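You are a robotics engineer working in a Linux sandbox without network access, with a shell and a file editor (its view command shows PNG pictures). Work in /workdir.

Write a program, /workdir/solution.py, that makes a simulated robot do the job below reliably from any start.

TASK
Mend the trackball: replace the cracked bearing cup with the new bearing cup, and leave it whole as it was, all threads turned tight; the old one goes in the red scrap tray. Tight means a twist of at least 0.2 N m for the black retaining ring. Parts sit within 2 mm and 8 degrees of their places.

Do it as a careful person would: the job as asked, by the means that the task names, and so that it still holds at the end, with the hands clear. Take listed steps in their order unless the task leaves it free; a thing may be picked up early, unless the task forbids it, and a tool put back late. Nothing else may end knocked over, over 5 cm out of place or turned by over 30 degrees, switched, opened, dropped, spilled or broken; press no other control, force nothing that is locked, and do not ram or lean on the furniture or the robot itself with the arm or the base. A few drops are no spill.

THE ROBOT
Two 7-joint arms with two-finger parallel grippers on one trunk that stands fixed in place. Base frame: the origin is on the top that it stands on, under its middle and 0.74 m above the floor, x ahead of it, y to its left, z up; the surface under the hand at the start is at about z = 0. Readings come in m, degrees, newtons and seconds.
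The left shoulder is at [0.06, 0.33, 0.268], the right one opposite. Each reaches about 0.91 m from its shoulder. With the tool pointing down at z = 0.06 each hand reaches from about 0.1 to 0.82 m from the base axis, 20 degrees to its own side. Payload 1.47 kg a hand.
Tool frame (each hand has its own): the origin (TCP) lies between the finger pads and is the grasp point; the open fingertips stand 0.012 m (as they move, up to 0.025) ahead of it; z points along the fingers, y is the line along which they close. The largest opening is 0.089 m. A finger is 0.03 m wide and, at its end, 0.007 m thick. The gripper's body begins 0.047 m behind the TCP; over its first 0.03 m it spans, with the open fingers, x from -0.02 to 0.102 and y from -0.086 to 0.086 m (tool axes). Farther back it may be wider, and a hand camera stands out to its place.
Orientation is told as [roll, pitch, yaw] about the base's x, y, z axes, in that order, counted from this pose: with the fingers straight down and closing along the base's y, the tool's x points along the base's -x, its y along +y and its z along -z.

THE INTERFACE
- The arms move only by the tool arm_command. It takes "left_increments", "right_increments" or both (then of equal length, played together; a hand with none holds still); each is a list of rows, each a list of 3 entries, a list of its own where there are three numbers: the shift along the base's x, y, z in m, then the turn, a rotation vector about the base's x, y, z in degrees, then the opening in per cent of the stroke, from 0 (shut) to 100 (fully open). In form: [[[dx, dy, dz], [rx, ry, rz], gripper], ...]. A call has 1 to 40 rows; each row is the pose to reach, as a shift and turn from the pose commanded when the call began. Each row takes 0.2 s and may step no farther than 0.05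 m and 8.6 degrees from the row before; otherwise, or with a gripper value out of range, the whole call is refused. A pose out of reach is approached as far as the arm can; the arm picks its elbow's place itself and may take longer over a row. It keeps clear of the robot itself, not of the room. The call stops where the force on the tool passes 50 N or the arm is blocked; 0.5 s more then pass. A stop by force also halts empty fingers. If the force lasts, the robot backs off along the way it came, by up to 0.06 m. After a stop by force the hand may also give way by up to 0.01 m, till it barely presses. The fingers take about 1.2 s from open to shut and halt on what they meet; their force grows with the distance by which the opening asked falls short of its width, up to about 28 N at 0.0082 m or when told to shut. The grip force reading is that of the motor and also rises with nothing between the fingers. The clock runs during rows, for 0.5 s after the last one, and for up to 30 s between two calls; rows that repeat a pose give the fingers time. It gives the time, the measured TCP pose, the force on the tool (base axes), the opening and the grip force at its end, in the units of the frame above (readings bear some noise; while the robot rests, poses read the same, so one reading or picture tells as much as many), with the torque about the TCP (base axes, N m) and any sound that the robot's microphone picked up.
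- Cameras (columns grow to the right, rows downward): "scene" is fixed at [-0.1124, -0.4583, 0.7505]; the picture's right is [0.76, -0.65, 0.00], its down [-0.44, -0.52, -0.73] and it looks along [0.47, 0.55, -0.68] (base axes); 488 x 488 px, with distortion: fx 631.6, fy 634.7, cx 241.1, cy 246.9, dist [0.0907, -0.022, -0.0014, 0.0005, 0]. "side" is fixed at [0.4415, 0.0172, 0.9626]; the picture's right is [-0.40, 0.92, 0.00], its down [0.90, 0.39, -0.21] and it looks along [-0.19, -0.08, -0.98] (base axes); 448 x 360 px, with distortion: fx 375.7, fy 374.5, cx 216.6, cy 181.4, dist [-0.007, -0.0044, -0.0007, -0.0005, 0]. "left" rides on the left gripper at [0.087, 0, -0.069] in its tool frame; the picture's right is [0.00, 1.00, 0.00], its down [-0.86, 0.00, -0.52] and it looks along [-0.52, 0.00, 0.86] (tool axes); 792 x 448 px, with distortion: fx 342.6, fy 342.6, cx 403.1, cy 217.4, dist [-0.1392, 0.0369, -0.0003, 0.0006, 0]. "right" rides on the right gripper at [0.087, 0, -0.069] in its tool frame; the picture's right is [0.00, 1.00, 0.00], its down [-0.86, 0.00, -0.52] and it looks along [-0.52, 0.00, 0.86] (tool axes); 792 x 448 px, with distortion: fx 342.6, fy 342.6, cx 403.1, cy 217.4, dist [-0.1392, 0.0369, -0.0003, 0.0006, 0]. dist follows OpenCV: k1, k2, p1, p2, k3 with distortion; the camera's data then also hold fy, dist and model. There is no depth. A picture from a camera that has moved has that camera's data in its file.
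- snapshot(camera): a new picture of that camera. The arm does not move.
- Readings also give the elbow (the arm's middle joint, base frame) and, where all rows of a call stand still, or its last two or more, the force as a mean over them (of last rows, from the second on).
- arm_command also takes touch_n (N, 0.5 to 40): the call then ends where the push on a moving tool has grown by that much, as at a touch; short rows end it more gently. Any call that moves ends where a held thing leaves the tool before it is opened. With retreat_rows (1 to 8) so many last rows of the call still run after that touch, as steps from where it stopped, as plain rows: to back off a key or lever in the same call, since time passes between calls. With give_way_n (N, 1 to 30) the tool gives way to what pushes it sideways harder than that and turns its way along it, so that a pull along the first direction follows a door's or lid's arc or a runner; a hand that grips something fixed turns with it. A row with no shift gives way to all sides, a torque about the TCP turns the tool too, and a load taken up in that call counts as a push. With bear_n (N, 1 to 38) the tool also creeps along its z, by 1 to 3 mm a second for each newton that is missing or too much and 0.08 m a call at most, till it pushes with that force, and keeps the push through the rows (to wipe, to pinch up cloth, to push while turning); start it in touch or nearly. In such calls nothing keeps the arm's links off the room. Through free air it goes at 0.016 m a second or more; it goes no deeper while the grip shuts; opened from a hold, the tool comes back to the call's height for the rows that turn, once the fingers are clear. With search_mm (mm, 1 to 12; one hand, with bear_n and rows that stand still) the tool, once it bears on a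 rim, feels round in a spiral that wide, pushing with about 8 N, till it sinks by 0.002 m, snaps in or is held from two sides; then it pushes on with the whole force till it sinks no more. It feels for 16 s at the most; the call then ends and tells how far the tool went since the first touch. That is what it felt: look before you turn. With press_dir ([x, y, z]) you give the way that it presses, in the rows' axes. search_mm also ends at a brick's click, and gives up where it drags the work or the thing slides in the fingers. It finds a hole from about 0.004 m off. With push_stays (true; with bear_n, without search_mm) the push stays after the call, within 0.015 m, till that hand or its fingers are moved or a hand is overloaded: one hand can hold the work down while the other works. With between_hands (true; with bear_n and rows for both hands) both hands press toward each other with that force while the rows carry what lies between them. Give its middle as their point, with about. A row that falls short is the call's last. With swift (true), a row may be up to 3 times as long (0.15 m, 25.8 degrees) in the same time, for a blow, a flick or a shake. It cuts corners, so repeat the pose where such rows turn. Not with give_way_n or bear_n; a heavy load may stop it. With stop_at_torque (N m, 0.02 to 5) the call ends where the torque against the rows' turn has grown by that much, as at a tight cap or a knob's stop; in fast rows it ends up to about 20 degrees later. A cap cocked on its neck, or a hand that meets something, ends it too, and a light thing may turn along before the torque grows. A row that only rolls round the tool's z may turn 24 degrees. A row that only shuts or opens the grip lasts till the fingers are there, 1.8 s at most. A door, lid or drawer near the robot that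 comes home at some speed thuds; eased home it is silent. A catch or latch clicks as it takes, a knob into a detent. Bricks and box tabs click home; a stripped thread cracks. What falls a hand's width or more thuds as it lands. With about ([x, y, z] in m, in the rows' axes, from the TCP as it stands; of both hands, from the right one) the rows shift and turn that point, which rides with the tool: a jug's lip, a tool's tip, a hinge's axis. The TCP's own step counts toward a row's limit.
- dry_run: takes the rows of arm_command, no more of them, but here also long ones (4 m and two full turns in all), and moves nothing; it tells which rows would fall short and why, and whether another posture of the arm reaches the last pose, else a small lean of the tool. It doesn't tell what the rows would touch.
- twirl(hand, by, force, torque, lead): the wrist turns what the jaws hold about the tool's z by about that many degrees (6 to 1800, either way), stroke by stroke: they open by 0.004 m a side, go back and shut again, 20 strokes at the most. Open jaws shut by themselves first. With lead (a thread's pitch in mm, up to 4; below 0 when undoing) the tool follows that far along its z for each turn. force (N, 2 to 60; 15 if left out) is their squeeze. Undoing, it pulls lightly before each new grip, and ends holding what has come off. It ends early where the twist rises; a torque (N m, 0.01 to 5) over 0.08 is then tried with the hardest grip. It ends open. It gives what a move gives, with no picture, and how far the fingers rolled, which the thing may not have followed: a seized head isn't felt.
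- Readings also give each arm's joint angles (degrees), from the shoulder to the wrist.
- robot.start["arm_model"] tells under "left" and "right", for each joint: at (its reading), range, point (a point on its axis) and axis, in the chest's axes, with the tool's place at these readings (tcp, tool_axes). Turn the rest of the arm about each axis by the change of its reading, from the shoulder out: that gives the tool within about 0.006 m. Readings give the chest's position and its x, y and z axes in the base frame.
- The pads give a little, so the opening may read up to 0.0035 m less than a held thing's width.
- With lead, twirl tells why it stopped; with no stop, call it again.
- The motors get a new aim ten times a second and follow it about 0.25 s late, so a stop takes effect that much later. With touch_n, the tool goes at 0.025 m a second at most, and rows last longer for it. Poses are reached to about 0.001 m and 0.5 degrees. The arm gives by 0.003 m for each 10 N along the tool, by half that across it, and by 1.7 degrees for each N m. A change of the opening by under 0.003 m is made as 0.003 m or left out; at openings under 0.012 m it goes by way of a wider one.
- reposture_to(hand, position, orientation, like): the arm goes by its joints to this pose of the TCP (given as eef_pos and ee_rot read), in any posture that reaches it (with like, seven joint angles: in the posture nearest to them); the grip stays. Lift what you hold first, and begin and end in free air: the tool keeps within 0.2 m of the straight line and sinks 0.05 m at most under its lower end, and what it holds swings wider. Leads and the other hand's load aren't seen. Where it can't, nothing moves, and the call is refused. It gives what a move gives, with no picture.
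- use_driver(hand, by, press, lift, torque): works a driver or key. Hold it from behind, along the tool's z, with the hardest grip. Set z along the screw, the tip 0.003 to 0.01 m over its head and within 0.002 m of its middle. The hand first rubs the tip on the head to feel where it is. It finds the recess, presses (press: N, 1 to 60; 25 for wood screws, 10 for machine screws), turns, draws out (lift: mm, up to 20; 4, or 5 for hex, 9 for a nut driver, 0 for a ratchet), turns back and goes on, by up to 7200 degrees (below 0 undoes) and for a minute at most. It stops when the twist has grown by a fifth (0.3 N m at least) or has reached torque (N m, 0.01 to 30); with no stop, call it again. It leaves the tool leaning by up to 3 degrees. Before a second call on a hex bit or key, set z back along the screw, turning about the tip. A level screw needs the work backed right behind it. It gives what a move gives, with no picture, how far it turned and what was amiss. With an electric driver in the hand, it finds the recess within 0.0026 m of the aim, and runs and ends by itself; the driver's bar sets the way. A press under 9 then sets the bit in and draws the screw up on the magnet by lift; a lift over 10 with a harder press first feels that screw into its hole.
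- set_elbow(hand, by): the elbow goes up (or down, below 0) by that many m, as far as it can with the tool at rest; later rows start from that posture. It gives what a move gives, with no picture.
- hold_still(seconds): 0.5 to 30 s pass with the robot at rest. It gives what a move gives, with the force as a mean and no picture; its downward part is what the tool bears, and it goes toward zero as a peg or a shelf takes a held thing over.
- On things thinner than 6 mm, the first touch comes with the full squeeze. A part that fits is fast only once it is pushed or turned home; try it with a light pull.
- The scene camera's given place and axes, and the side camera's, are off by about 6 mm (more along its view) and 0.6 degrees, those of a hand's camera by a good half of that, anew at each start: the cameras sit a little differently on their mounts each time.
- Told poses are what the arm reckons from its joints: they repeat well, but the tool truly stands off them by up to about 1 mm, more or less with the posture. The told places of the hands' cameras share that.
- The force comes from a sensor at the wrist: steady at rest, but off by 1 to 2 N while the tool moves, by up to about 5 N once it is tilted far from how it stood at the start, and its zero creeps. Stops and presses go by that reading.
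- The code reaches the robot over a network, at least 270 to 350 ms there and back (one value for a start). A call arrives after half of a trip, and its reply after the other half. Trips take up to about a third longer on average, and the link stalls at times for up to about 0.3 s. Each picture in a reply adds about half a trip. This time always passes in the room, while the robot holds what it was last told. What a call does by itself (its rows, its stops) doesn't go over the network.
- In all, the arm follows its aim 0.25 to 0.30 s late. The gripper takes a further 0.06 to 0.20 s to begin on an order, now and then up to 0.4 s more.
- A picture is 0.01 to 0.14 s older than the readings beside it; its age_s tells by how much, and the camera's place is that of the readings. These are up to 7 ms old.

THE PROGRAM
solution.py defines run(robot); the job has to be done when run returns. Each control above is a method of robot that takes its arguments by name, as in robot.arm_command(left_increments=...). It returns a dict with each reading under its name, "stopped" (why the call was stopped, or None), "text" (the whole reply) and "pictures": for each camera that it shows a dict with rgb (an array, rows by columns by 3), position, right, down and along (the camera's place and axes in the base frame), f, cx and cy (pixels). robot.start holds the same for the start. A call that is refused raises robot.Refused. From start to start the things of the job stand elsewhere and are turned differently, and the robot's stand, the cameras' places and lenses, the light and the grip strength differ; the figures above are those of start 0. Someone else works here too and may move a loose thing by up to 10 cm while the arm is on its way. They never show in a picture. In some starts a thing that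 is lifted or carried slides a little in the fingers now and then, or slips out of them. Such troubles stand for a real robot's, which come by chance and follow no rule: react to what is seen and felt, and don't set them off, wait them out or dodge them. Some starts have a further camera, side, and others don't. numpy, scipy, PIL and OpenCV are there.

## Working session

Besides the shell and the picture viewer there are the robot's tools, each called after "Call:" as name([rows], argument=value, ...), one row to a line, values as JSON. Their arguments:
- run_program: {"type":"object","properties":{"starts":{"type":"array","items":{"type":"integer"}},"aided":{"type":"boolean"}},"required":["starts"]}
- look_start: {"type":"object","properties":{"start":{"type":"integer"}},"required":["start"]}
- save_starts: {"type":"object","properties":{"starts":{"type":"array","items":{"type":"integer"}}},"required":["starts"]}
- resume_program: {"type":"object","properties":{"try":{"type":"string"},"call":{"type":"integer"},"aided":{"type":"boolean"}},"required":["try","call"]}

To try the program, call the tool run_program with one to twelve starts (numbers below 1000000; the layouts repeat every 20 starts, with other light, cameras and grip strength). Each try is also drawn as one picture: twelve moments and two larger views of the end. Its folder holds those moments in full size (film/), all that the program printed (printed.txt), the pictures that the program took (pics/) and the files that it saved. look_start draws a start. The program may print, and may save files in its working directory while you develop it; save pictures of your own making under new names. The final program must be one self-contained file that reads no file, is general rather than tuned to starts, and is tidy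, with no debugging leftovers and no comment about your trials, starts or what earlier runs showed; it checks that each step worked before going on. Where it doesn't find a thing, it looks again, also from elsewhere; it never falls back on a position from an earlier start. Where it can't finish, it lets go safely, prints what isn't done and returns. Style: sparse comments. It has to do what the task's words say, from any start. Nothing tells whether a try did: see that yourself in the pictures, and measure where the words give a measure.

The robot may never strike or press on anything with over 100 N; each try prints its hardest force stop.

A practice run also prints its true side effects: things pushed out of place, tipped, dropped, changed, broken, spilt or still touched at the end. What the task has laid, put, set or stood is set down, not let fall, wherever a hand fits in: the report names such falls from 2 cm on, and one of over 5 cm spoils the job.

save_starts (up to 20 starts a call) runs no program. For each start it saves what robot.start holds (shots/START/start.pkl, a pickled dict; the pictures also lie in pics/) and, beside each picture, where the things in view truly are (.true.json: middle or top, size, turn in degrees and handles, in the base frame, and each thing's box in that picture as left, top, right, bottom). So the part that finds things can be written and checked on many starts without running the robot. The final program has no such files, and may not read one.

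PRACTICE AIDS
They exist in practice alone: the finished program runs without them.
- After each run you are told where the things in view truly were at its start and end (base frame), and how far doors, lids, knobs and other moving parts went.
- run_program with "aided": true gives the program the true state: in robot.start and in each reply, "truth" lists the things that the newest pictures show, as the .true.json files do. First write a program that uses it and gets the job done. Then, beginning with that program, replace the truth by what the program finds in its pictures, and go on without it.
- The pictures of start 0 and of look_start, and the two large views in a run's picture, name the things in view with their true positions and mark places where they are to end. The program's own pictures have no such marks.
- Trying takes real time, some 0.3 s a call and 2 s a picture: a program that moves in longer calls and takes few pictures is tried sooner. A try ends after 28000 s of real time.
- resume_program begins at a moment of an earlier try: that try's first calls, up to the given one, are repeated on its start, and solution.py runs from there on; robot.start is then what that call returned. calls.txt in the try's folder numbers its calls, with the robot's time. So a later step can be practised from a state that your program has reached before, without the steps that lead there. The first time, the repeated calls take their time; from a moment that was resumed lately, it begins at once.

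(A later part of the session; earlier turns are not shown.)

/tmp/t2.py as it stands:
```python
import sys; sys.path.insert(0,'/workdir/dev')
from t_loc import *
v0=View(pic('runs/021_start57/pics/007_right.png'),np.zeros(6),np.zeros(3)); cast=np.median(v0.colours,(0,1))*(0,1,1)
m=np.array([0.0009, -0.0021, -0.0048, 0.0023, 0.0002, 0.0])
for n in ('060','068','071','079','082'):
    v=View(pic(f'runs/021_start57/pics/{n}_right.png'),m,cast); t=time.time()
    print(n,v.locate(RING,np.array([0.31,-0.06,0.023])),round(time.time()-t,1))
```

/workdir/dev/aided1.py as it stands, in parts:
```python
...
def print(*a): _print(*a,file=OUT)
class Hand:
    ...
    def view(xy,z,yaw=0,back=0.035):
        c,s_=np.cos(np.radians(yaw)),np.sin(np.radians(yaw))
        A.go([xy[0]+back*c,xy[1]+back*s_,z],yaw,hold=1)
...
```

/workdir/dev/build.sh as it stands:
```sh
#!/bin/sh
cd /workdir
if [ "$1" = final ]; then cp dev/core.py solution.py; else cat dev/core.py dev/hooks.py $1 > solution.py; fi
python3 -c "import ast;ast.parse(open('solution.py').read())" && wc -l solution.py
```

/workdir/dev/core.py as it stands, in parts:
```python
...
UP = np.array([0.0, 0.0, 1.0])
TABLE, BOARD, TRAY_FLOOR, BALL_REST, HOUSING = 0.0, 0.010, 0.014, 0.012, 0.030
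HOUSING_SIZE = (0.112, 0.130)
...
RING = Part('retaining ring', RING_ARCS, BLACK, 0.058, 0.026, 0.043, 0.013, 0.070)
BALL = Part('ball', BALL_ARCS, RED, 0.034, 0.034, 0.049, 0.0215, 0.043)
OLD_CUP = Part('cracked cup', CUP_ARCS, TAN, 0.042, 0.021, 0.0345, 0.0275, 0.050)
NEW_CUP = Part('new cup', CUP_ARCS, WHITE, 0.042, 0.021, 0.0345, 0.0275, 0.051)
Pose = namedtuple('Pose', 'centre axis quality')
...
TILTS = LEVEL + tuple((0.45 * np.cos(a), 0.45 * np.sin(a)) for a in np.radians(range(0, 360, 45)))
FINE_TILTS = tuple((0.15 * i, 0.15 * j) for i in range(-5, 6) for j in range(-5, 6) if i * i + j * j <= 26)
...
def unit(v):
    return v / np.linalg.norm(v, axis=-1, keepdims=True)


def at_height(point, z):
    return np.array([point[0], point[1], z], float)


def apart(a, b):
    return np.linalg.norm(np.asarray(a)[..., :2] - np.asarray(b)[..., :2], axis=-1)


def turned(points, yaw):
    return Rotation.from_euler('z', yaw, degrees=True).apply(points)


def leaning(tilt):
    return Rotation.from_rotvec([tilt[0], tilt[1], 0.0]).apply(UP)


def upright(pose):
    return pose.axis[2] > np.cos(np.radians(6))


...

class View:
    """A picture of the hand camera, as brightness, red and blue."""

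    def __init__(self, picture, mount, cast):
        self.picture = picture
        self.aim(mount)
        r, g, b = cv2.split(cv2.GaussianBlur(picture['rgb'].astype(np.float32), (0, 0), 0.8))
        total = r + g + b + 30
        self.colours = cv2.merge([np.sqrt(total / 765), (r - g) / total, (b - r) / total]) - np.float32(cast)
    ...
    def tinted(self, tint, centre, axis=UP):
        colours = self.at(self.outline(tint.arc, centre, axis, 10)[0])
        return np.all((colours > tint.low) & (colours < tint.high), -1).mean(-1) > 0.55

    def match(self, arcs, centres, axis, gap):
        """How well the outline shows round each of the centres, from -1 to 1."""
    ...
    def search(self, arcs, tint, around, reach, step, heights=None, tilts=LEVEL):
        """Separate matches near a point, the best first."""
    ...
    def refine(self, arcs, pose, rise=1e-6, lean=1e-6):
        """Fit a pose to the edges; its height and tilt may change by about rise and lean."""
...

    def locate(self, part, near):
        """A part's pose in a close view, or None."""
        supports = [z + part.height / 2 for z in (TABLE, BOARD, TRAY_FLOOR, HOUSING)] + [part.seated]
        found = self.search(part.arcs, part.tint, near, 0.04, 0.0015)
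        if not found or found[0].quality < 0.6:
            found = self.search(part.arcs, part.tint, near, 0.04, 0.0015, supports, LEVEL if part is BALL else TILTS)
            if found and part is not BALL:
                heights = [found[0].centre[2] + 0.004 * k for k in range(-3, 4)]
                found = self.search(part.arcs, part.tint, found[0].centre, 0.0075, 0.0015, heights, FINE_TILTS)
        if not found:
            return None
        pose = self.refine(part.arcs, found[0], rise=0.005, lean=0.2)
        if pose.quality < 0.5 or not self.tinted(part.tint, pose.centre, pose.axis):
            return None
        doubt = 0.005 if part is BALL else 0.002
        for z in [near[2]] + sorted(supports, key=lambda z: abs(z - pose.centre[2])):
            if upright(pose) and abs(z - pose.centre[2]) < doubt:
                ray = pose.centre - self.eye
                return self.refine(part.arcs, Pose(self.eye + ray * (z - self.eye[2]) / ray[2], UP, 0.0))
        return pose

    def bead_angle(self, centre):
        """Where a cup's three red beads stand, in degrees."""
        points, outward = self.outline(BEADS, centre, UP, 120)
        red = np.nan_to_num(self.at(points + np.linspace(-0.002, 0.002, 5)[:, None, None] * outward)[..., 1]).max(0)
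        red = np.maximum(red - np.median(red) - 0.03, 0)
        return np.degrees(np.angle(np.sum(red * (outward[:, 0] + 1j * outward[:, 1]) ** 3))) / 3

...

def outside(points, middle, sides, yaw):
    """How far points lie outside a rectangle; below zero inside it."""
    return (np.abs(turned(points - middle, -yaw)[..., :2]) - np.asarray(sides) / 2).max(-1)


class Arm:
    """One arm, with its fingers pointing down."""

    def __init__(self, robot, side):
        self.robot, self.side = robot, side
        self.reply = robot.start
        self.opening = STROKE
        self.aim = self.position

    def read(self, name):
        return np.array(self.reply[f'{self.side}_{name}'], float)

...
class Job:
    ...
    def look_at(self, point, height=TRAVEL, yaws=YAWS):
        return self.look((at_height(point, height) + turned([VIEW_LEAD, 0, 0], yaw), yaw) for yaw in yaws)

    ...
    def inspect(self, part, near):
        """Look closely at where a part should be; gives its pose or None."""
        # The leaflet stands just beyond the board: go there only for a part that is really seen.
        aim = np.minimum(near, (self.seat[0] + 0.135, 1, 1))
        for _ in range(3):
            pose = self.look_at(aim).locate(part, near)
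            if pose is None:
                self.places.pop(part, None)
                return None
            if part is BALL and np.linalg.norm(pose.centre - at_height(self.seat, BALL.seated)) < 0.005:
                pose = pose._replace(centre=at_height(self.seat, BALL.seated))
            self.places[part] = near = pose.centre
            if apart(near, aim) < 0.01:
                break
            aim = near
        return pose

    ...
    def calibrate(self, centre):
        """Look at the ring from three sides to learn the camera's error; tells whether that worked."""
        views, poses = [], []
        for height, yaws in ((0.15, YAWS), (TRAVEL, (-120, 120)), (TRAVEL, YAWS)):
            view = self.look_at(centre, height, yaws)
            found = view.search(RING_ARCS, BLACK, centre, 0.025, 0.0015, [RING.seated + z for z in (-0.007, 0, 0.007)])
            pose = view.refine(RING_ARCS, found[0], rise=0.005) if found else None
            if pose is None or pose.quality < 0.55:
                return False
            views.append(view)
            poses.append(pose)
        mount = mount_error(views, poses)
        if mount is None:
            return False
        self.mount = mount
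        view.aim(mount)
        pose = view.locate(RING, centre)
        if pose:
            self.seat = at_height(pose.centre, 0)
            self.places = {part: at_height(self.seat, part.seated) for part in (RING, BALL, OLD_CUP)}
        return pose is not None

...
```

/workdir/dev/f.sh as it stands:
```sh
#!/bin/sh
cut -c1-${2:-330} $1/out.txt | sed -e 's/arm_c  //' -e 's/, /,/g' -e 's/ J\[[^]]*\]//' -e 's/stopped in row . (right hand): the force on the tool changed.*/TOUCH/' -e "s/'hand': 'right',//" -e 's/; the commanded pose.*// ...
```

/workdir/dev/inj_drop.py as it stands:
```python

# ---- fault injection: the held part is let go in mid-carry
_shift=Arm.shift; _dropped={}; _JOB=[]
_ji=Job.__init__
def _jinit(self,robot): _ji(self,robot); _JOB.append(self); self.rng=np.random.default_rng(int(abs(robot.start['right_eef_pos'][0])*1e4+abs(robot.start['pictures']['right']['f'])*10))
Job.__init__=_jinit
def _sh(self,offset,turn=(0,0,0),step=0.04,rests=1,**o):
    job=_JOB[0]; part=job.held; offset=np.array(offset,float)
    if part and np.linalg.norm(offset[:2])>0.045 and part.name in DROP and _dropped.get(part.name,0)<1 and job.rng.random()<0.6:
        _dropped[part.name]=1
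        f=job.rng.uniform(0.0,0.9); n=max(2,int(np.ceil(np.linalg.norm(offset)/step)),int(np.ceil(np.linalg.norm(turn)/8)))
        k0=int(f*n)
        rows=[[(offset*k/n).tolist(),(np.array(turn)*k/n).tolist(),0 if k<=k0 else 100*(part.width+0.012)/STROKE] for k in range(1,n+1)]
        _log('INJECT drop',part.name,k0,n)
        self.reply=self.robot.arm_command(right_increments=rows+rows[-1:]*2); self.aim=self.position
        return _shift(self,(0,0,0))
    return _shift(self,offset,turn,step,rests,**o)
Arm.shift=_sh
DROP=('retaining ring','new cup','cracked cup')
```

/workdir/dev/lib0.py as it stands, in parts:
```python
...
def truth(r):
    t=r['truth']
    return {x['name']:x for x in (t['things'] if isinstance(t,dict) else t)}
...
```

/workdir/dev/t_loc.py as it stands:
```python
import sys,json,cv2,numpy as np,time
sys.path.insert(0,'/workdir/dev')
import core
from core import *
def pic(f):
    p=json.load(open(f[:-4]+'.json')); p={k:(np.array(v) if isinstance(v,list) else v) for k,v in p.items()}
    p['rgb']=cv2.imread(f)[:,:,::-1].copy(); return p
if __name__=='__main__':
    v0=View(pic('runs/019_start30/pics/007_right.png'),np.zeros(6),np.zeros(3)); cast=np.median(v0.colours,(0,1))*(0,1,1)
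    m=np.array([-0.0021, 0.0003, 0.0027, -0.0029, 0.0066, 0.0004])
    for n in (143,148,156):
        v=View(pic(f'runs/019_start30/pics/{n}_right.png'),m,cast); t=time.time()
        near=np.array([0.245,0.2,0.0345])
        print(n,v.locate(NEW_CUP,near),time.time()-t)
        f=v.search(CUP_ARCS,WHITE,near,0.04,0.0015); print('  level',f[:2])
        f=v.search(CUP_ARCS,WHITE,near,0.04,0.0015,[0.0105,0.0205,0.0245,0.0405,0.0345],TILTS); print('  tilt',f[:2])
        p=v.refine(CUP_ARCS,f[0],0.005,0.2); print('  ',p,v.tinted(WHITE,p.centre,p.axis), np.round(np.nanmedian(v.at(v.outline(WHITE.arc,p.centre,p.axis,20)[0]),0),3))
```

```bash
cd /workdir && cat runs/01[5-9]*/out.txt runs/02*/out.txt | grep "^= locate.*Pose" | python3 -c "
import sys,re,collections,numpy as np
d=collections.defaultdict(list)
for l in sys.stdin:
    m=re.match(r'= locate (.*?) -> Pose\(\[.*?, .*?, (.*?)\].* q (.*?)\)',l); d[m.group(1),round(float(m.group(2)),2)].append(float(m.group(3)))
for k in sorted(d): print(k,len(d[k]),np.percentile(d[k],[0,5,50]).round(2))
"
python3 - <<'E'
s=open('dev/core.py').read()
a=s.index("    def locate(self, part, near):"); b=s.index("    def bead_angle(")
s=s[:a]+'''    def guesses(self, part, near, heights):
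        """Rough poses of a part: level at the expected height, at other heights, then leaning."""
        yield from self.search(part.arcs, part.tint, near, 0.04, 0.0015)[:1]
        yield from self.search(part.arcs, part.tint, near, 0.04, 0.0015, heights)[:2]
        if part is not BALL:
            for guess in self.search(part.arcs, part.tint, near, 0.04, 0.0015, heights, TILTS)[:2]:
                finer = [guess.centre[2] + 0.004 * k for k in range(-3, 4)]
                yield from self.search(part.arcs, part.tint, guess.centre, 0.006, 0.0015, finer, FINE_TILTS)[:1]

    def locate(self, part, near, seat):
        """A part's pose in a close view, or None."""
        heights = [z + part.height / 2 for z in (TABLE, BOARD, TRAY_FLOOR, HOUSING)] + [part.seated]
        best = None
        for guess in self.guesses(part, near, heights):
            pose = self.refine(part.arcs, guess, rise=0.005, lean=0.2)
            needed = best.quality if best else 0.35 if part is RING and not upright(pose) else 0.5
            if pose.quality >= needed and self.tinted(part.tint, pose.centre, pose.axis) and not sunk(part, pose, seat):
                best = pose
                if best.quality > 0.65:
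                    break
        if best and upright(best):
            for z in [near[2]] + sorted(heights, key=lambda z: abs(z - best.centre[2])):
                if abs(z - best.centre[2]) < (0.005 if part is BALL else 0.002):
                    ray = best.centre - self.eye
                    return self.refine(part.arcs, Pose(self.eye + ray * (z - self.eye[2]) / ray[2], UP, 0.0))
        return best

'''+s[b:]
a=s.index("def outside(points"); b=s.index("class Arm:")
out=s[a:b]; s=s[:a]+s[b:]
s=s.replace("class View:",out+'''def sunk(part, pose, seat):
    """Whether a pose would put a part inside the housing or the table."""
    around = np.cross(pose.axis, [turned([1, 0, 0], yaw) for yaw in range(0, 360, 30)])
    rim = pose.centre - pose.axis * part.height / 2 + unit(around) * part.width / 2
    on_housing = (outside(rim, seat, HOUSING_SIZE, 0) < -0.015) & (apart(rim, seat) > 0.025)
    return np.any(rim[:, 2] < np.where(on_housing, HOUSING, TABLE) - 0.007)


class View:''')
s=s.replace("pose = self.look_at(aim).locate(part, near)","pose = self.look_at(aim).locate(part, near, self.seat)")
s=s.replace("pose = view.locate(RING, centre)","pose = view.locate(RING, centre, centre)")
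open('dev/core.py','w').write(s)
E
sed -i 's/v.locate(NEW_CUP,near)/v.locate(NEW_CUP,near,near)/' dev/t_loc.py
sed -i 's/v.locate(RING,np.array(\[0.31,-0.06,0.023\]))/v.locate(RING,np.array([0.31,-0.06,0.023]),np.array([0.295,0,0]))/' /tmp/t2.py
python3 /tmp/t2.py; python3 dev/t_loc.py | grep -v "^  "
```

```text
('ball', 0.03) 81 [0.8  0.85 0.97]
('ball', 0.05) 83 [0.53 0.6  0.7 ]
('cracked cup', 0.02) 84 [0.68 0.7  0.78]
('cracked cup', 0.03) 45 [0.55 0.62 0.74]
('cracked cup', 0.04) 1 [0.56 0.56 0.56]
('new cup', 0.02) 115 [0.69 0.78 0.85]
('new cup', 0.03) 36 [0.63 0.66 0.76]
('new cup', 0.04) 2 [0.78 0.78 0.78]
('retaining ring', 0.02) 96 [0.59 0.8  0.89]
('retaining ring', 0.04) 131 [0.71 0.74 0.81]
('retaining ring', 0.05) 11 [0.73 0.74 0.77]
060 Pose(centre=array([ 0.30700207, -0.06739314,  0.03610586]), axis=array([-0.02711493, -0.41060691,  0.91140921]), quality=np.float64(0.42777777777777776)) 7.1
068 Pose(centre=array([ 0.30719673, -0.06820325,  0.03598548]), axis=array([-0.00207109, -0.44998469,  0.89303387]), quality=np.float64(0.4166666666666667)) 6.2
071 Pose(centre=array([ 0.30648826, -0.06773761,  0.03717084]), axis=array([-0.08862492, -0.40278348,  0.91099456]), quality=np.float64(0.4222222222222222)) 5.5
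079 Pose(centre=array([ 0.3043293 , -0.06755751,  0.04001247]), axis=array([ 0.03375664, -0.37821075,  0.92510384]), quality=np.float64(0.38333333333333336)) 5.4
082 Pose(centre=array([ 0.30554338, -0.06626361,  0.03860856]), axis=array([ 0.01428687, -0.53385612,  0.84545463]), quality=np.float64(0.43333333333333335)) 7.7
143 Pose(centre=array([0.2451937 , 0.20054734, 0.04217352]), axis=array([ 0.32448332, -0.28894185,  0.90067929]), quality=np.float64(0.7952380952380952)) 0.529029130935669
148 Pose(centre=array([0.24528248, 0.20069113, 0.04210508]), axis=array([ 0.32409643, -0.28703396,  0.90142831]), quality=np.float64(0.8238095238095238)) 0.3291285037994385
156 Pose(centre=array([0.24487939, 0.20077272, 0.04262433]), axis=array([ 0.32727455, -0.28741085,  0.90015908]), quality=np.float64(0.7523809523809524)) 0.3475346565246582
```

```bash
cd /workdir && python3 - <<'E'
s=open('dev/core.py').read()
a="                if best.quality > 0.65:\n"
assert a in s
s=s.replace(a,"                if pose.quality > 0.65 or (upright(pose) and guess.quality > 0.6):\n")
open('dev/core.py','w').write(s)
E
cat > dev/t_reg.py <<'E'
import sys,glob,re; sys.path.insert(0,'/workdir/dev')
from t_loc import *
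from multiprocessing import Pool
PARTS={p.name:p for p in (RING,BALL,OLD_CUP,NEW_CUP)}
KEY={'ring':RING,'ball':BALL,'old':OLD_CUP,'new':NEW_CUP}
def one(run):
    txt=open(run+'/out.txt').read()
    m=np.array(eval(re.search(r'= mount (\[.*?\])',txt).group(1)))
    H=np.array(eval(re.search(r'house=\((\[.*?\])',txt).group(1)))
    fs=sorted(glob.glob(run+'/pics/*_right.png'))[1:]
    v0=View(pic(fs[0]),np.zeros(6),np.zeros(3)); cast=np.median(v0.colours,(0,1))*(0,1,1)
    out=[];k=-1;truth={};n=0;nf=0
    for l in txt.split('\n'):
        if ' SNAP' in l:
            k+=1
            for a,b in re.findall(r'(\w+)=\((\[.*?\])',l): truth[a]=np.array(eval(b))
        g=re.match(r'= locate (.*?) -> Pose\((\[.*?\])',l)
        if g and k>3:
            part=PARTS[g.group(1)]; old=np.array(eval(g.group(2)))
            v=View(pic(fs[k]),m,cast); t=time.time(); p=v.locate(part,old+(0.004,-0.003,0),H); n+=1
            if p is None or np.linalg.norm(p.centre-old)>0.0008 or time.time()-t>2: out.append(f'{fs[k][5:-10]} {part.name} {old} -> {p} {time.time()-t:.1f}s')
            if FALSE and (k%3==0):
              for key,other in KEY.items():
                if key in truth and apart(truth[key],old)>0.08:
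                    nf+=1; p=v.locate(other,at_height(old,other.seated),H)
                    if p and apart(p.centre,truth[key])>0.01: out.append(f'FALSE {fs[k][5:-10]} {other.name} {np.round(p.centre-at_height(H,0),3)} {np.round(p.axis,2)} {p.quality:.2f}')
    return out+[f'{run} {n} {nf}']
FALSE=len(sys.argv)>2
if __name__=='__main__':
    with Pool(2) as P:
        for o in P.map(one,sorted(glob.glob(sys.argv[1]))): print('\n'.join(o))
E
time python3 dev/t_reg.py 'runs/0[12][09]_*' f
```

```text
multiprocessing.pool.RemoteTraceback: 
"""
Traceback (most recent call last):
  File "/workdir/dev/t_reg.py", line 7, in one
    txt=open(run+'/out.txt').read()
        ~~~~^^^^^^^^^^^^^^^^
FileNotFoundError: [Errno 2] No such file or directory: 'runs/010_start7/out.txt'
"""

The above exception was the direct cause of the following exception:

Traceback (most recent call last):
  File "/workdir/dev/t_reg.py", line 31, in <module>
    for o in P.map(one,sorted(glob.glob(sys.argv[1]))): print('\n'.join(o))
             ~~~~~^^^^^^^^^^^^^^^^^^^^^^^^^^^^^^^^^^^^
FileNotFoundError: [Errno 2] No such file or directory: 'runs/010_start7/out.txt'

real	4m0.246s
user	7m29.265s
sys	0m0.521s
```

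```bash
cd /workdir && time timeout 560 python3 dev/t_reg.py 'runs/020_*' f
```

```text
runs/020_start27 19 13
runs/020_start30 17 15
020_start48/pics/138 new cup [0.2442 0.1005 0.0403] -> Pose(centre=array([0.2442264 , 0.10048413, 0.0402712 ]), axis=array([-0.14417761,  0.26463108,  0.95351099]), quality=np.float64(0.7666666666666667)) 9.0s
020_start48/pics/146 new cup [0.244  0.1004 0.0406] -> Pose(centre=array([0.24404713, 0.10040418, 0.04049029]), axis=array([-0.145814  ,  0.26372989,  0.95351184]), quality=np.float64(0.780952380952381)) 9.8s
runs/020_start48 18 8
runs/020_start49 16 9
runs/020_start51 19 15
FALSE 020_start52/pics/091 retaining ring [0.005 0.    0.039] [-0.71 -0.06  0.71] 0.38
runs/020_start52 19 13
real	2m37.944s
user	4m41.246s
sys	0m0.500s
```

```bash
cd /workdir && python3 - <<'E'
s=open('dev/core.py').read()
a="(apart(rim, seat) > 0.025)\n"
assert a in s
s=s.replace(a,"((apart(rim, seat) > 0.025) | (part is RING))\n")
open('dev/core.py','w').write(s)
E
dev/build.sh dev/inj_drop.py
```

```text
870 solution.py
```

Call:
run_program(starts=[53,54,55,57,58,59], aided=true)

```text
start 53: the program ran to its end; ended at 537 s after 320 calls; force stops 0; side effects: none; picture: runs/022_start53/film.png
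truly, at the start (base frame, m): new bearing cup middle [0.408, -0.003, 0.021], turned -86.0 degrees; red ball middle [0.295, 0.05, 0.049], turned -90.0 degrees; black retaining ring middle [0.295, 0.05, 0.043], turned -90.0 degrees; scrap tray top [0.237, -0.081, 0.014], turned 170.0 degrees; leaflet middle [0.573, 0.127, 0.133], turned -84.0 degrees; trackball housing middle [0.295, 0.05, 0.024], turned -90.0 degrees; blue kit board middle [0.305, 0.05, 0.009], turned -90.0 degrees; red scrap tray middle [0.237, -0.081, 0.019], turned 170.0 degrees
truly, at the end (base frame, m): new bearing cup middle [0.295, 0.05, 0.035], turned -84.0 degrees; red ball middle [0.295, 0.05, 0.049], turned 158.0 degrees; black retaining ring middle [0.295, 0.05, 0.043], turned -67.0 degrees; cracked bearing cup middle [0.239, -0.082, 0.025], turned 173.0 degrees; scrap tray top [0.237, -0.081, 0.014], turned 170.0 degrees; trackball housing middle [0.295, 0.05, 0.024], turned -91.0 degrees; blue kit board middle [0.305, 0.05, 0.009], turned -90.0 degrees; red scrap tray middle [0.237, -0.081, 0.019], turned 170.0 degrees; leaflet middle [0.573, 0.127, 0.133], turned -84.0 degrees; second keyboard half middle [0.248, 0.687, 0.021], turned -90.0 degrees
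! the retaining ring is not in the fingers as it should be
! the cracked cup is not in the fingers as it should be
! something is under the cracked cup
! the fingers met something over the cracked cup
! the fingers met something over the cracked cup
! the fingers met something over the cracked cup
! the fingers met something over the cracked cup
! the new cup is not in the fingers as it should be
The trackball is mended.

start 54: the program ran to its end; ended at 427 s after 234 calls; force stops 0; side effects: none; picture: runs/022_start54/film.png
truly, at the start (base frame, m): new bearing cup middle [0.39, 0.106, 0.021], turned 145.0 degrees; red ball middle [0.295, 0.1, 0.049], turned -90.0 degrees; black retaining ring middle [0.295, 0.1, 0.043], turned -90.0 degrees; scrap tray top [0.25, -0.105, 0.014], turned -90.0 degrees; leaflet middle [0.583, 0.131, 0.133], turned -93.0 degrees; red scrap tray middle [0.25, -0.105, 0.019], turned -90.0 degrees; trackball housing middle [0.295, 0.1, 0.024], turned -90.0 degrees; blue kit board middle [0.305, 0.1, 0.009], turned -90.0 degrees
truly, at the end (base frame, m): new bearing cup middle [0.295, 0.1, 0.035], turned 139.0 degrees; red ball middle [0.295, 0.1, 0.049], turned -91.0 degrees; black retaining ring middle [0.295, 0.1, 0.043], turned -28.0 degrees; cracked bearing cup middle [0.253, -0.105, 0.025], turned -83.0 degrees; scrap tray top [0.25, -0.105, 0.014], turned -90.0 degrees; trackball housing middle [0.295, 0.1, 0.024], turned -91.0 degrees; red scrap tray middle [0.25, -0.105, 0.019], turned -90.0 degrees; blue kit board middle [0.305, 0.1, 0.009], turned -90.0 degrees; leaflet middle [0.583, 0.131, 0.133], turned -93.0 degrees; second keyboard half middle [0.248, 0.737, 0.021], turned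 -90.0 degrees
! the retaining ring is not in the fingers as it should be
! the cracked cup is not in the fingers as it should be
! the new cup is not in the fingers as it should be
The trackball is mended.

start 55: the program ran to its end; ended at 334 s after 186 calls; force stops 0; side effects: none; picture: runs/022_start55/film.png
truly, at the start (base frame, m): new bearing cup middle [0.358, -0.118, 0.021], turned -168.0 degrees; red ball middle [0.295, 0.05, 0.049], turned -90.0 degrees; black retaining ring middle [0.295, 0.05, 0.043], turned -90.0 degrees; scrap tray top [0.247, -0.083, 0.014], turned 21.0 degrees; leaflet middle [0.566, 0.087, 0.133], turned -96.0 degrees; trackball housing middle [0.295, 0.05, 0.024], turned -90.0 degrees; blue kit board middle [0.305, 0.05, 0.009], turned -90.0 degrees; red scrap tray middle [0.247, -0.083, 0.019], turned 21.0 degrees
truly, at the end (base frame, m): new bearing cup middle [0.295, 0.05, 0.035], turned 149.0 degrees; red ball middle [0.295, 0.05, 0.049], turned -90.0 degrees; black retaining ring middle [0.295, 0.05, 0.043], turned -93.0 degrees; cracked bearing cup middle [0.248, -0.084, 0.025], turned -89.0 degrees; scrap tray top [0.247, -0.083, 0.014], turned 21.0 degrees; trackball housing middle [0.295, 0.05, 0.024], turned -91.0 degrees; blue kit board middle [0.305, 0.05, 0.009], turned -90.0 degrees; red scrap tray middle [0.247, -0.083, 0.019], turned 21.0 degrees; leaflet middle [0.566, 0.087, 0.133], turned -96.0 degrees; second keyboard half middle [0.248, 0.687, 0.021], turned -90.0 degrees
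! the retaining ring is not in the fingers as it should be
The trackball is mended.

start 57: the program ran to its end; ended at 464 s after 263 calls; force stops 0; side effects: none; picture: runs/022_start57/film.png
truly, at the start (base frame, m): new bearing cup middle [0.417, -0.129, 0.021], turned 38.0 degrees; red ball middle [0.295, 0.0, 0.049], turned -90.0 degrees; black retaining ring middle [0.295, 0.0, 0.043], turned -90.0 degrees; cracked bearing cup middle [0.295, 0.0, 0.035], turned -90.0 degrees; scrap tray top [0.25, -0.205, 0.014], turned -90.0 degrees; leaflet middle [0.58, -0.021, 0.133], turned -85.0 degrees; trackball housing middle [0.295, 0.0, 0.024], turned -90.0 degrees; blue kit board middle [0.305, 0.0, 0.009], turned -90.0 degrees; red scrap tray middle [0.25, -0.205, 0.019], turned -90.0 degrees
truly, at the end (base frame, m): new bearing cup middle [0.295, 0.0, 0.035], turned 28.0 degrees; red ball middle [0.294, 0.0, 0.049], turned -89.0 degrees; black retaining ring middle [0.295, 0.0, 0.043], turned -15.0 degrees; cracked bearing cup middle [0.252, -0.205, 0.025], turned -30.0 degrees; scrap tray top [0.25, -0.205, 0.014], turned -90.0 degrees; trackball housing middle [0.295, 0.0, 0.024], turned -91.0 degrees; blue kit board middle [0.305, 0.0, 0.009], turned -90.0 degrees; red scrap tray middle [0.25, -0.205, 0.019], turned -90.0 degrees; leaflet middle [0.58, -0.021, 0.133], turned -85.0 degrees
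! the retaining ring is not in the fingers as it should be
! something is under the retaining ring
! something is under the retaining ring
! the cracked cup is not in the fingers as it should be
! the new cup is not in the fingers as it should be
The trackball is mended.

start 58: the program ran to its end; ended at 479 s after 249 calls; force stops 0; side effects: none; picture: runs/022_start58/film.png
truly, at the start (base frame, m): new bearing cup middle [0.3, -0.09, 0.021], turned -177.0 degrees; red ball middle [0.245, 0.1, 0.049], turned -90.0 degrees; black retaining ring middle [0.245, 0.1, 0.043], turned -90.0 degrees; scrap tray top [0.2, -0.105, 0.014], turned -90.0 degrees; leaflet middle [0.51, 0.024, 0.133], turned -88.0 degrees; trackball housing middle [0.245, 0.1, 0.024], turned -90.0 degrees; blue kit board middle [0.255, 0.1, 0.009], turned -90.0 degrees; red scrap tray middle [0.2, -0.105, 0.019], turned -90.0 degrees
truly, at the end (base frame, m): new bearing cup middle [0.245, 0.1, 0.035], turned 149.0 degrees; red ball middle [0.245, 0.1, 0.049], turned -90.0 degrees; black retaining ring middle [0.245, 0.1, 0.043], turned -38.0 degrees; cracked bearing cup middle [0.201, -0.104, 0.025], turned -89.0 degrees; scrap tray top [0.2, -0.105, 0.014], turned -90.0 degrees; trackball housing middle [0.245, 0.1, 0.024], turned -91.0 degrees; blue kit board middle [0.255, 0.1, 0.009], turned -90.0 degrees; leaflet middle [0.51, 0.024, 0.133], turned -88.0 degrees; red scrap tray middle [0.2, -0.105, 0.019], turned -90.0 degrees
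! the retaining ring is not in the fingers as it should be
! the new cup is not in the fingers as it should be
! stopped in row 4 (right hand): the held thing left the tool; the commanded pose is now the measured 
The trackball is mended.

start 59: the program ran to its end; ended at 478 s after 276 calls; force stops 0; side effects: none; picture: runs/022_start59/film.png
truly, at the start (base frame, m): new bearing cup middle [0.302, 0.08, 0.021], turned -56.0 degrees; red ball middle [0.245, 0.2, 0.049], turned -90.0 degrees; black retaining ring middle [0.245, 0.2, 0.043], turned -90.0 degrees; scrap tray top [0.209, 0.068, 0.014], turned -86.0 degrees; leaflet middle [0.532, 0.145, 0.133], turned -88.0 degrees; trackball housing middle [0.245, 0.2, 0.024], turned -90.0 degrees; blue kit board middle [0.255, 0.2, 0.009], turned -90.0 degrees; red scrap tray middle [0.209, 0.068, 0.019], turned -86.0 degrees
truly, at the end (base frame, m): new bearing cup middle [0.245, 0.2, 0.035], turned -92.0 degrees; red ball middle [0.245, 0.2, 0.049], turned -89.0 degrees; black retaining ring middle [0.245, 0.2, 0.043], turned 15.0 degrees; cracked bearing cup middle [0.209, 0.068, 0.025], turned -171.0 degrees; scrap tray top [0.209, 0.067, 0.014], turned -86.0 degrees; red scrap tray middle [0.209, 0.067, 0.019], turned -86.0 degrees; trackball housing middle [0.245, 0.2, 0.024], turned -91.0 degrees; blue kit board middle [0.255, 0.2, 0.009], turned -90.0 degrees; leaflet middle [0.532, 0.145, 0.133], turned -88.0 degrees
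! the retaining ring is not in the fingers as it should be
! the cracked cup is not in the fingers as it should be
! the new cup is not in the fingers as it should be
The trackball is mended.
```

```bash
cd /workdir && n=$(grep -n "INJECT drop cracked" runs/022_start53/out.txt | cut -d: -f1); dev/f.sh runs/022_start53 200 | sed -n "$((n)),$((n+100))p" | grep -v "^> \|= tray\|= find\|DRY" ; echo ======; n=$(grep -n "INJECT drop ret" runs/022_start57/out.txt | cut -d: -f1); dev/f.sh runs/022_start57 200 | sed -n "$((n+6)),$((n+58))p" | grep -v "= tray\|= find\|DRY"
```

```text
INJECT drop cracked cup 1 5
  #107 t189.0 p[0.2385,-0.0827,0.0899] r[0.1,-0.1,0.1] F[-0.4,0.8,-0.1] w0.054 g0.0
  #108 t191.1 p[0.2386,-0.0825,0.0899] r[0.0,-0.1,0.1] F[-0.4,0.5,0.0] w0.0 g19.5
!!! Setback the cracked cup is not in the fingers as it should be
  #109 t193.1 p[0.2386,-0.0825,0.0898] r[0.0,-0.1,0.1] F[-0.2,0.6,0.0] w0.0504 g0.0
  #110 t194.4 p[0.2385,-0.0824,0.1003] r[0.1,-0.1,0.1] F[0.4,0.3,-0.2] w0.0504 g0.1
  #112 t197.0 p[0.2398,0.0108,0.291] r[-0.2,0.2,0.0] F[0.1,0.3,-0.3] w0.0504 g0.0
  #113 SNAP old=([0.278,-0.019,0.031],-94.0,41)
  #115 t200.1 p[0.2728,-0.0825,0.0997] r[0.1,0.0,0.0] F[-0.2,0.6,-0.2] w0.0504 g0.1
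  #116 SNAP
= locate cracked cup -> None
  #118 t203.5 p[0.24,0.0106,0.29] r[-0.2,-0.3,0.0] F[0.0,0.5,0.0] w0.0504 g0.1
  #119 SNAP
= search [Pose([0.2887,-0.0197,0.0105] tilt [0.0,0.0] q 0.43)]
= search [Pose([0.2867,-0.0217,0.0105] tilt [0.0,-26.0] q 0.55)]
  #121 t209.1 p[0.3215,-0.0223,0.0999] r[0.0,0.0,0.0] F[-0.1,0.3,0.1] w0.0504 g0.1
  #122 SNAP
= locate cracked cup -> Pose([0.277,-0.019,0.0318] tilt [-0.0,-40.0] q 0.62)
  #124 t215.4 p[0.3118,-0.019,0.0999] r[0.0,-0.1,0.0] F[-0.3,0.8,-0.3] w0.0504 g0.2
  #125 SNAP
= locate cracked cup -> Pose([0.277,-0.0193,0.0317] tilt [-0.0,-40.0] q 0.58)
  #127 t226.4 p[0.2777,-0.0193,0.0839] r[0.0,0.0,89.8] F[-0.2,0.4,-0.4] w0.0504 g0.1
  #128 arm_c {'touch_n': 5} t228.5 p[0.2765,-0.0194,0.0594] r[0.0,0.0,89.7] F[0.2,0.4,-0.3] w0.0504 g0.0
  #129 t230.4 p[0.2767,-0.0194,0.0596] r[0.0,0.0,89.7] F[0.0,0.4,-0.1] w0.042 g23.7
  #130 t232.5 p[0.2769,-0.0199,0.09] r[0.0,0.0,89.7] F[-0.1,0.5,-0.5] w0.042 g23.3
  #132 t236.3 p[0.3516,-0.1025,0.0899] r[0.0,0.2,0.0] F[-0.4,0.4,-0.4] w0.042 g23.5
  #133 t237.8 p[0.3521,-0.1023,0.0658] r[0.0,0.2,0.0] F[-0.5,0.5,-0.1] w0.042 g23.0
  #134 arm_c {'touch_n': 3} t239.2 p[0.3522,-0.1027,0.0592] r[0.0,0.3,0.0] F[-0.4,0.3,0.8] w0.042 g23.1 stopped in row 1 (right hand): the force on the tool 
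= set_down -> 0.0112
!!! Setback something is under the cracked cup
  #135 t241.3 p[0.3522,-0.1028,0.0903] r[0.0,0.2,0.0] F[-0.2,0.3,-0.5] w0.042 g23.4
  #137 t246.0 p[0.3294,0.2453,0.0897] r[0.3,-0.3,-0.1] F[0.1,0.3,-0.6] w0.0408 g21.1
  #138 t247.5 p[0.3299,0.2455,0.0666] r[-0.3,0.3,0.0] F[0.1,0.5,-0.4] w0.0408 g20.7
  #139 arm_c {'touch_n': 3} t249.1 p[0.331,0.2457,0.0583] r[-0.2,0.3,-0.1] F[0.0,0.1,0.8] w0.0408 g21.2 stopped in row 1 (right hand): the force on the tool chan
= set_down -> 0.0103
  #140 t250.5 p[0.3307,0.2456,0.059] r[-0.1,0.3,0.0] F[-0.2,-0.6,1.8] w0.05 g0.2
  #141 t252.0 p[0.3307,0.2448,0.0997] r[-0.2,0.3,0.0] F[-0.2,0.0,-0.4] w0.05 g0.1
  #143 t253.6 p[0.3659,0.2451,0.0994] r[-0.3,-0.2,0.0] F[0.0,0.7,-0.3] w0.05 g0.0
  #144 SNAP ball=([0.331,0.292,0.027],165.0,41) old=([0.331,0.248,0.021],173.0,0)
= locate cracked cup -> Pose([0.3301,0.2482,0.0205] tilt [-0.0,0.0] q 0.79)
= park -> Pose([0.3301,0.2482,0.0205] tilt [-0.0,0.0] q 0.79)
  #146 t257.7 p[0.2393,0.0099,0.2895] r[0.3,0.0,0.0] F[-0.1,0.4,-0.1] w0.05 g0.2
  #147 SNAP
  #149 t261.5 p[0.3648,0.2482,0.0999] r[0.1,0.1,0.0] F[-0.7,-0.2,-0.5] w0.05 g0.0
  #150 SNAP
= locate cracked cup -> Pose([0.3303,0.2479,0.0205] tilt [-0.0,0.0] q 0.80)
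  #152 t264.2 p[0.33,0.2478,0.0729] r[0.0,0.1,0.0] F[-0.5,0.4,-0.4] w0.05 g0.1
  #153 arm_c {'touch_n': 5} t266.1 p[0.3311,0.2487,0.0613] r[0.1,0.1,0.0] F[-0.3,-0.5,1.7] w0.05 g0.0 stopped in row 1 (right hand): the force on the tool change
!!! Setback the fingers met something over the cracked cup
  #154 t267.7 p[0.33,0.2483,0.0613] r[0.3,0.1,0.0] F[0.0,-0.8,2.4] w0.058 g0.1
  #155 t269.2 p[0.3301,0.2474,0.0994] r[-0.1,0.0,0.0] F[-0.2,0.4,-0.5] w0.058 g0.1
  #157 t272.2 p[0.2396,0.0096,0.2887] r[-0.1,0.1,0.0] F[-0.2,0.3,-0.4] w0.058 g0.0
  #158 SNAP ball=([0.33,0.294,0.027],164.0,45)
  #160 t275.9 p[0.3656,0.2483,0.0988] r[-0.2,0.1,0.0] F[-0.6,0.6,0.3] w0.058 g0.1
  #161 SNAP
= locate cracked cup -> Pose([0.3303,0.2479,0.0205] tilt [-0.0,0.0] q 0.81)
  #163 t278.7 p[0.3299,0.2477,0.0726] r[0.2,-0.5,-0.1] F[0.0,0.3,-0.2] w0.05 g0.0
  #164 arm_c {'touch_n': 5} t280.7 p[0.3319,0.2486,0.0577] r[0.7,-0.7,-0.1] F[0.1,-0.2,1.4] w0.05 g0.0 stopped in row 2 (right hand): the force on the tool chang
!!! Setback the fingers met something over the cracked cup
  #165 t282.4 p[0.3311,0.2483,0.0572] r[0.7,-0.7,-0.1] F[-0.2,-0.8,2.1] w0.058 g0.0
  #166 t283.9 p[0.3315,0.2487,0.0993] r[0.6,-0.7,-0.1] F[-0.2,0.4,-0.3] w0.058 g0.1
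  #168 t286.9 p[0.2401,0.01,0.2889] r[0.0,-0.1,-0.1] F[0.0,0.7,-0.4] w0.058 g0.1
  #169 SNAP ball=([0.331,0.296,0.027],164.0,52)
  #171 t290.6 p[0.3655,0.2474,0.0993] r[-0.1,0.0,0.0] F[0.0,0.4,-0.8] w0.058 g0.0
  #172 SNAP
= locate cracked cup -> Pose([0.3305,0.2478,0.0205] tilt [-0.0,0.0] q 0.83)
  #174 t293.3 p[0.3305,0.2478,0.0727] r[0.0,0.0,0.0] F[0.3,0.5,-0.1] w0.05 g0.0
  #175 arm_c {'touch_n': 5} t295.2 p[0.3304,0.2484,0.0565] r[0.1,0.0,0.0] F[-0.4,0.0,0.9] w0.05 g0.1 TOUCH
!!! Setback the fingers met something over the cracked cup
  #176 t296.9 p[0.3307,0.2482,0.0566] r[0.1,0.0,0.0] F[-0.4,0.2,0.5] w0.058 g0.0
  #177 t298.4 p[0.3306,0.2479,0.0998] r[0.0,0.0,0.0] F[-0.3,0.6,-0.5] w0.058 g0.0
======
> take_ring_off
> find retaining ring
  #45 t112.2 p[0.35,-0.0549,0.1005] r[0.0,0.2,-0.3] F[0.3,-0.1,-0.1] w0.0493 g0.1
  #46 SNAP ring=([0.321,-0.06,0.036],87.0,32)
= locate retaining ring -> Pose([0.3212,-0.0594,0.0351] tilt [3.0,-26.0] q 0.46)
> grasp retaining ring Pose([0.3212,-0.0594,0.0351] tilt [3.0,-26.0] q 0.46)
  #48 t123.8 p[0.3215,-0.0587,0.0729] r[-0.1,-0.4,-82.4] F[0.2,-0.1,0.0] w0.0704 g0.1
  #49 arm_c {'touch_n': 5} t125.9 p[0.3216,-0.0591,0.0487] r[-0.2,-0.4,-82.4] F[0.3,-0.1,0.3] w0.0704 g0.1
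  #50 t127.8 p[0.3215,-0.0586,0.0515] r[-0.3,-0.1,-82.4] F[-2.6,-0.1,7.3] w0.058 g27.7
> park
> set_down [0.2706,0.1534,0.023]
  #51 t129.7 p[0.3213,-0.0589,0.0745] r[0.1,-0.4,-82.5] F[0.1,-0.2,-0.4] w0.058 g26.9
  #53 t133.3 p[0.3198,-0.0515,0.0979] r[-0.2,0.0,0.0] F[0.3,-0.1,-0.5] w0.058 g27.5
  #55 t135.6 p[0.2934,0.0596,0.0983] r[0.1,-0.1,0.2] F[0.1,-0.2,-0.2] w0.058 g27.2
  #57 t137.8 p[0.2707,0.1531,0.0781] r[0.1,-0.1,0.2] F[0.1,-0.3,-0.5] w0.058 g26.9
  #58 t139.3 p[0.2706,0.1531,0.0544] r[0.1,-0.1,0.2] F[0.0,-0.1,-0.3] w0.058 g27.4
  #59 arm_c {'touch_n': 3} t140.7 p[0.2705,0.1531,0.0508] r[0.1,-0.1,0.2] F[0.6,-0.3,-0.1] w0.058 g27.1 stopped in row 1 (right hand): the force on the tool chan
= set_down -> 0.0148
!!! Setback something is under the retaining ring
> recover
> park
> set_down [0.3516,-0.1526,0.023]
  #60 t142.5 p[0.2707,0.1533,0.0785] r[-0.3,0.2,0.2] F[0.5,-0.3,-0.4] w0.058 g26.8
  #62 t144.7 p[0.2952,0.0598,0.098] r[0.2,0.3,-0.2] F[0.4,-0.2,-0.1] w0.058 g27.1
  #64 t146.9 p[0.3241,-0.0491,0.0984] r[0.0,-0.1,-0.2] F[0.2,0.0,-0.4] w0.058 g27.3
  #66 t149.1 p[0.3522,-0.1527,0.0787] r[0.0,-0.1,0.2] F[0.2,0.1,-0.2] w0.058 g27.0
  #67 t150.6 p[0.3518,-0.153,0.0537] r[0.0,-0.1,0.2] F[0.3,0.0,-0.2] w0.058 g27.2
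  #68 arm_c {'touch_n': 3} t152.1 p[0.352,-0.1531,0.0491] r[0.0,-0.1,0.2] F[0.0,-0.1,-0.3] w0.0573 g25.3 stopped in row 1 (right hand): the force on the tool chan
= set_down -> 0.0131
!!! Setback something is under the retaining ring
> park
> set_down [0.2946,0.1864,0.023]
  #69 t153.8 p[0.3515,-0.1524,0.0777] r[0.0,-0.1,0.2] F[0.3,0.0,-0.7] w0.0573 g25.8
  #71 t156.1 p[0.3334,-0.0427,0.0975] r[0.0,0.0,0.3] F[0.0,-0.1,-0.1] w0.0573 g24.7
  #73 t158.3 p[0.3168,0.0543,0.098] r[0.1,0.0,-0.2] F[-0.2,-0.1,-0.3] w0.0573 g24.8
  #75 t160.7 p[0.2946,0.1866,0.0777] r[0.1,0.0,-0.2] F[0.0,-0.3,-0.1] w0.0573 g25.7
  #76 t162.2 p[0.295,0.1867,0.0543] r[0.1,0.0,-0.2] F[0.1,-0.3,-0.3] w0.0573 g25.3
  #77 arm_c {'touch_n': 3} t163.8 p[0.2945,0.1862,0.0458] r[0.1,0.1,-0.2] F[0.2,0.0,-0.4] w0.0573 g24.3 stopped in row 1 (right hand): the force on the tool chan
= set_down -> 0.0098
  #78 t165.4 p[0.2945,0.1865,0.0461] r[0.1,0.0,-0.2] F[0.1,-0.1,-0.2] w0.0701 g0.2
  #79 t167.1 p[0.2945,0.1865,0.101] r[0.1,0.0,-0.2] F[0.3,-0.1,-0.3] w0.0701 g0.0
  #81 t168.9 p[0.3305,0.1865,0.1004] r[-0.2,0.0,0.1] F[0.0,0.0,0.0] w0.0701 g0.1
  #82 SNAP ring=([0.288,0.185,0.023],166.0,0)
= locate retaining ring -> Pose([0.2875,0.1858,0.023] tilt [-0.0,-0.0] q 0.96)
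= park -> Pose([0.2875,0.1858,0.023] tilt [-0.0,-0.0] q 0.96)
> take_ring_off
> find retaining ring
  #84 t171.4 p[0.3228,0.1857,0.1004] r[-0.2,0.0,0.1] F[0.4,0.0,-0.1] w0.0701 g0.0
  #85 SNAP
= locate retaining ring -> Pose([0.2875,0.1858,0.023] tilt [-0.0,-0.0] q 0.93)
> grasp retaining ring Pose([0.2875,0.1858,0.023] tilt [-0.0,-0.0] q 0.93)
```

```bash
cd /workdir && n=$(grep -n "!!! Setback stopped" runs/022_start58/out.txt | cut -d: -f1); dev/f.sh runs/022_start58 260 | sed -n "$((n-12)),$((n+40))p" | grep -v "= tray\|= find\|DRY"
```

```text
= search [Pose([0.2803,-0.0099,0.0205] tilt [-26.0,0.0] q 0.93),Pose([0.2103,0.0601,0.0205] tilt [0.0,26.0] q 0.40),Pose([0.2083,0.1321,0.0405] tilt [0.0,-26.0] q 0.34)]
  #145 t283.4 p[0.315,-0.0096,0.1002] r[0.1,0.1,-0.1] F[-0.2,0.0,0.2] w0.0504 g0.0
  #146 SNAP
= locate new cup -> Pose([0.2774,-0.0099,0.0307] tilt [-31.0,11.0] q 0.81)
> grasp new cup Pose([0.2774,-0.0099,0.0307] tilt [-31.0,11.0] q 0.81)
  #148 t292.1 p[0.2773,-0.0096,0.0829] r[-0.1,-0.2,-20.8] F[-0.1,-0.4,0.0] w0.0504 g0.0
  #149 arm_c {'touch_n': 5} t294.2 p[0.2774,-0.0097,0.0582] r[-0.2,-0.1,-20.8] F[-0.1,-0.3,0.1] w0.0504 g0.0
  #150 t296.5 p[0.2775,-0.0097,0.0584] r[-0.1,-0.1,-20.8] F[0.0,-0.3,0.2] w0.0421 g26.2
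> park
> set_down [0.2717,0.2952,0.0205]
  #151 t298.2 p[0.2778,-0.01,0.0901] r[0.0,-0.2,-20.8] F[-0.2,-0.4,-0.2] w0.0266 g1.4 stopped in row 4 (right hand): the held thing left the tool
!!! Setback stopped in row 4 (right hand): the held thing left the tool
> recover
  #152 t300.3 p[0.2778,-0.01,0.09] r[-0.1,-0.2,-20.8] F[-0.3,-0.3,-0.1] w0.0497 g0.1
  #153 t301.7 p[0.2775,-0.0099,0.1004] r[0.0,-0.2,-20.8] F[0.0,-0.2,-0.4] w0.0497 g0.1
> fit_new_cup
  #155 t303.7 p[0.2794,0.1004,0.0994] r[-0.2,0.0,-0.2] F[-0.5,-0.1,0.0] w0.0497 g0.1
  #156 SNAP new=([0.277,-0.006,0.027],-173.0,23)
> find new cup
  #158 t306.4 p[0.3125,-0.0102,0.1002] r[0.2,0.0,0.2] F[-0.1,-0.3,0.2] w0.0497 g0.1
  #159 set_e {'by': 0.15} t307.6 p[0.3124,-0.0098,0.1003] r[0.2,0.1,0.2] F[-0.2,-0.2,0.2] w0.0497 g0.0 right hand out of reach,approached as far as the arm can: row 1
  #160 SNAP
= locate new cup -> Pose([0.2762,-0.0064,0.0281] tilt [-19.0,10.0] q 0.82)
> grasp new cup Pose([0.2762,-0.0064,0.0281] tilt [-19.0,10.0] q 0.82)
  #162 t316.7 p[0.2759,-0.0066,0.0801] r[0.2,0.0,-28.6] F[0.0,-0.4,0.0] w0.0497 g0.1
  #163 arm_c {'touch_n': 5} t318.8 p[0.276,-0.007,0.0551] r[0.2,0.0,-28.6] F[-0.2,-0.3,0.0] w0.0497 g0.0
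  #164 t320.5 p[0.2761,-0.0071,0.0553] r[0.1,0.0,-28.6] F[-0.2,-0.5,0.3] w0.0421 g26.2
> park
> set_down [0.3197,0.2862,0.0205]
  #165 t322.3 p[0.2766,-0.0063,0.0904] r[0.2,0.0,-28.6] F[-0.1,-0.5,-0.1] w0.0421 g26.2
  #167 t325.8 p[0.3198,0.2865,0.0897] r[-0.3,0.1,-0.1] F[0.2,0.3,0.0] w0.0421 g26.4
  #168 t327.2 p[0.3198,0.2862,0.0662] r[0.2,-0.2,0.1] F[-0.1,-0.1,0.1] w0.0421 g25.9
  #169 arm_c {'touch_n': 3} t328.9 p[0.32,0.2865,0.0542] r[0.2,-0.3,0.1] F[0.2,-0.4,0.6] w0.0421 g25.8 TOUCH
= set_down -> 0.0062
  #170 t330.6 p[0.3197,0.2865,0.0547] r[0.2,-0.2,0.1] F[-0.1,-0.3,0.1] w0.0511 g0.1
  #171 t332.1 p[0.3196,0.2856,0.1002] r[0.2,-0.2,0.1] F[-0.3,-0.6,-0.1] w0.0511 g0.2
  #173 t333.7 p[0.3549,0.2862,0.1005] r[-0.1,0.2,-0.2] F[-0.1,-0.3,0.2] w0.0511 g0.0
  #174 SNAP new=([0.321,0.287,0.021],-145.0,0)
= locate new cup -> Pose([0.3209,0.2875,0.0205] tilt [-0.0,-0.0] q 0.83)
= park -> Pose([0.3209,0.2875,0.0205] tilt [-0.0,-0.0] q 0.83)
> find new cup
  #176 t336.5 p[0.3557,0.2879,0.1005] r[0.3,-0.2,0.3] F[-0.2,-0.6,0.1] w0.0511 g0.0
  #177 SNAP
= locate new cup -> Pose([0.321,0.2875,0.0205] tilt [-0.0,-0.0] q 0.83)
> grasp new cup Pose([0.321,0.2875,0.0205] tilt [-0.0,-0.0] q 0.83)
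  #179 t339.4 p[0.3209,0.2867,0.073] r[-0.3,0.1,-0.2] F[0.2,-0.6,0.1] w0.0511 g0.1
  #180 arm_c {'touch_n': 5} t341.5 p[0.3204,0.2875,0.0482] r[-0.2,0.1,-0.2] F[-0.3,-0.5,0.1] w0.0511 g0.0
  #181 t343.8 p[0.3204,0.2875,0.0486] r[-0.2,0.1,-0.2] F[-0.2,-0.6,0.3] w0.0418 g26.6
= bead_angle -> -25.55
> press_home
```

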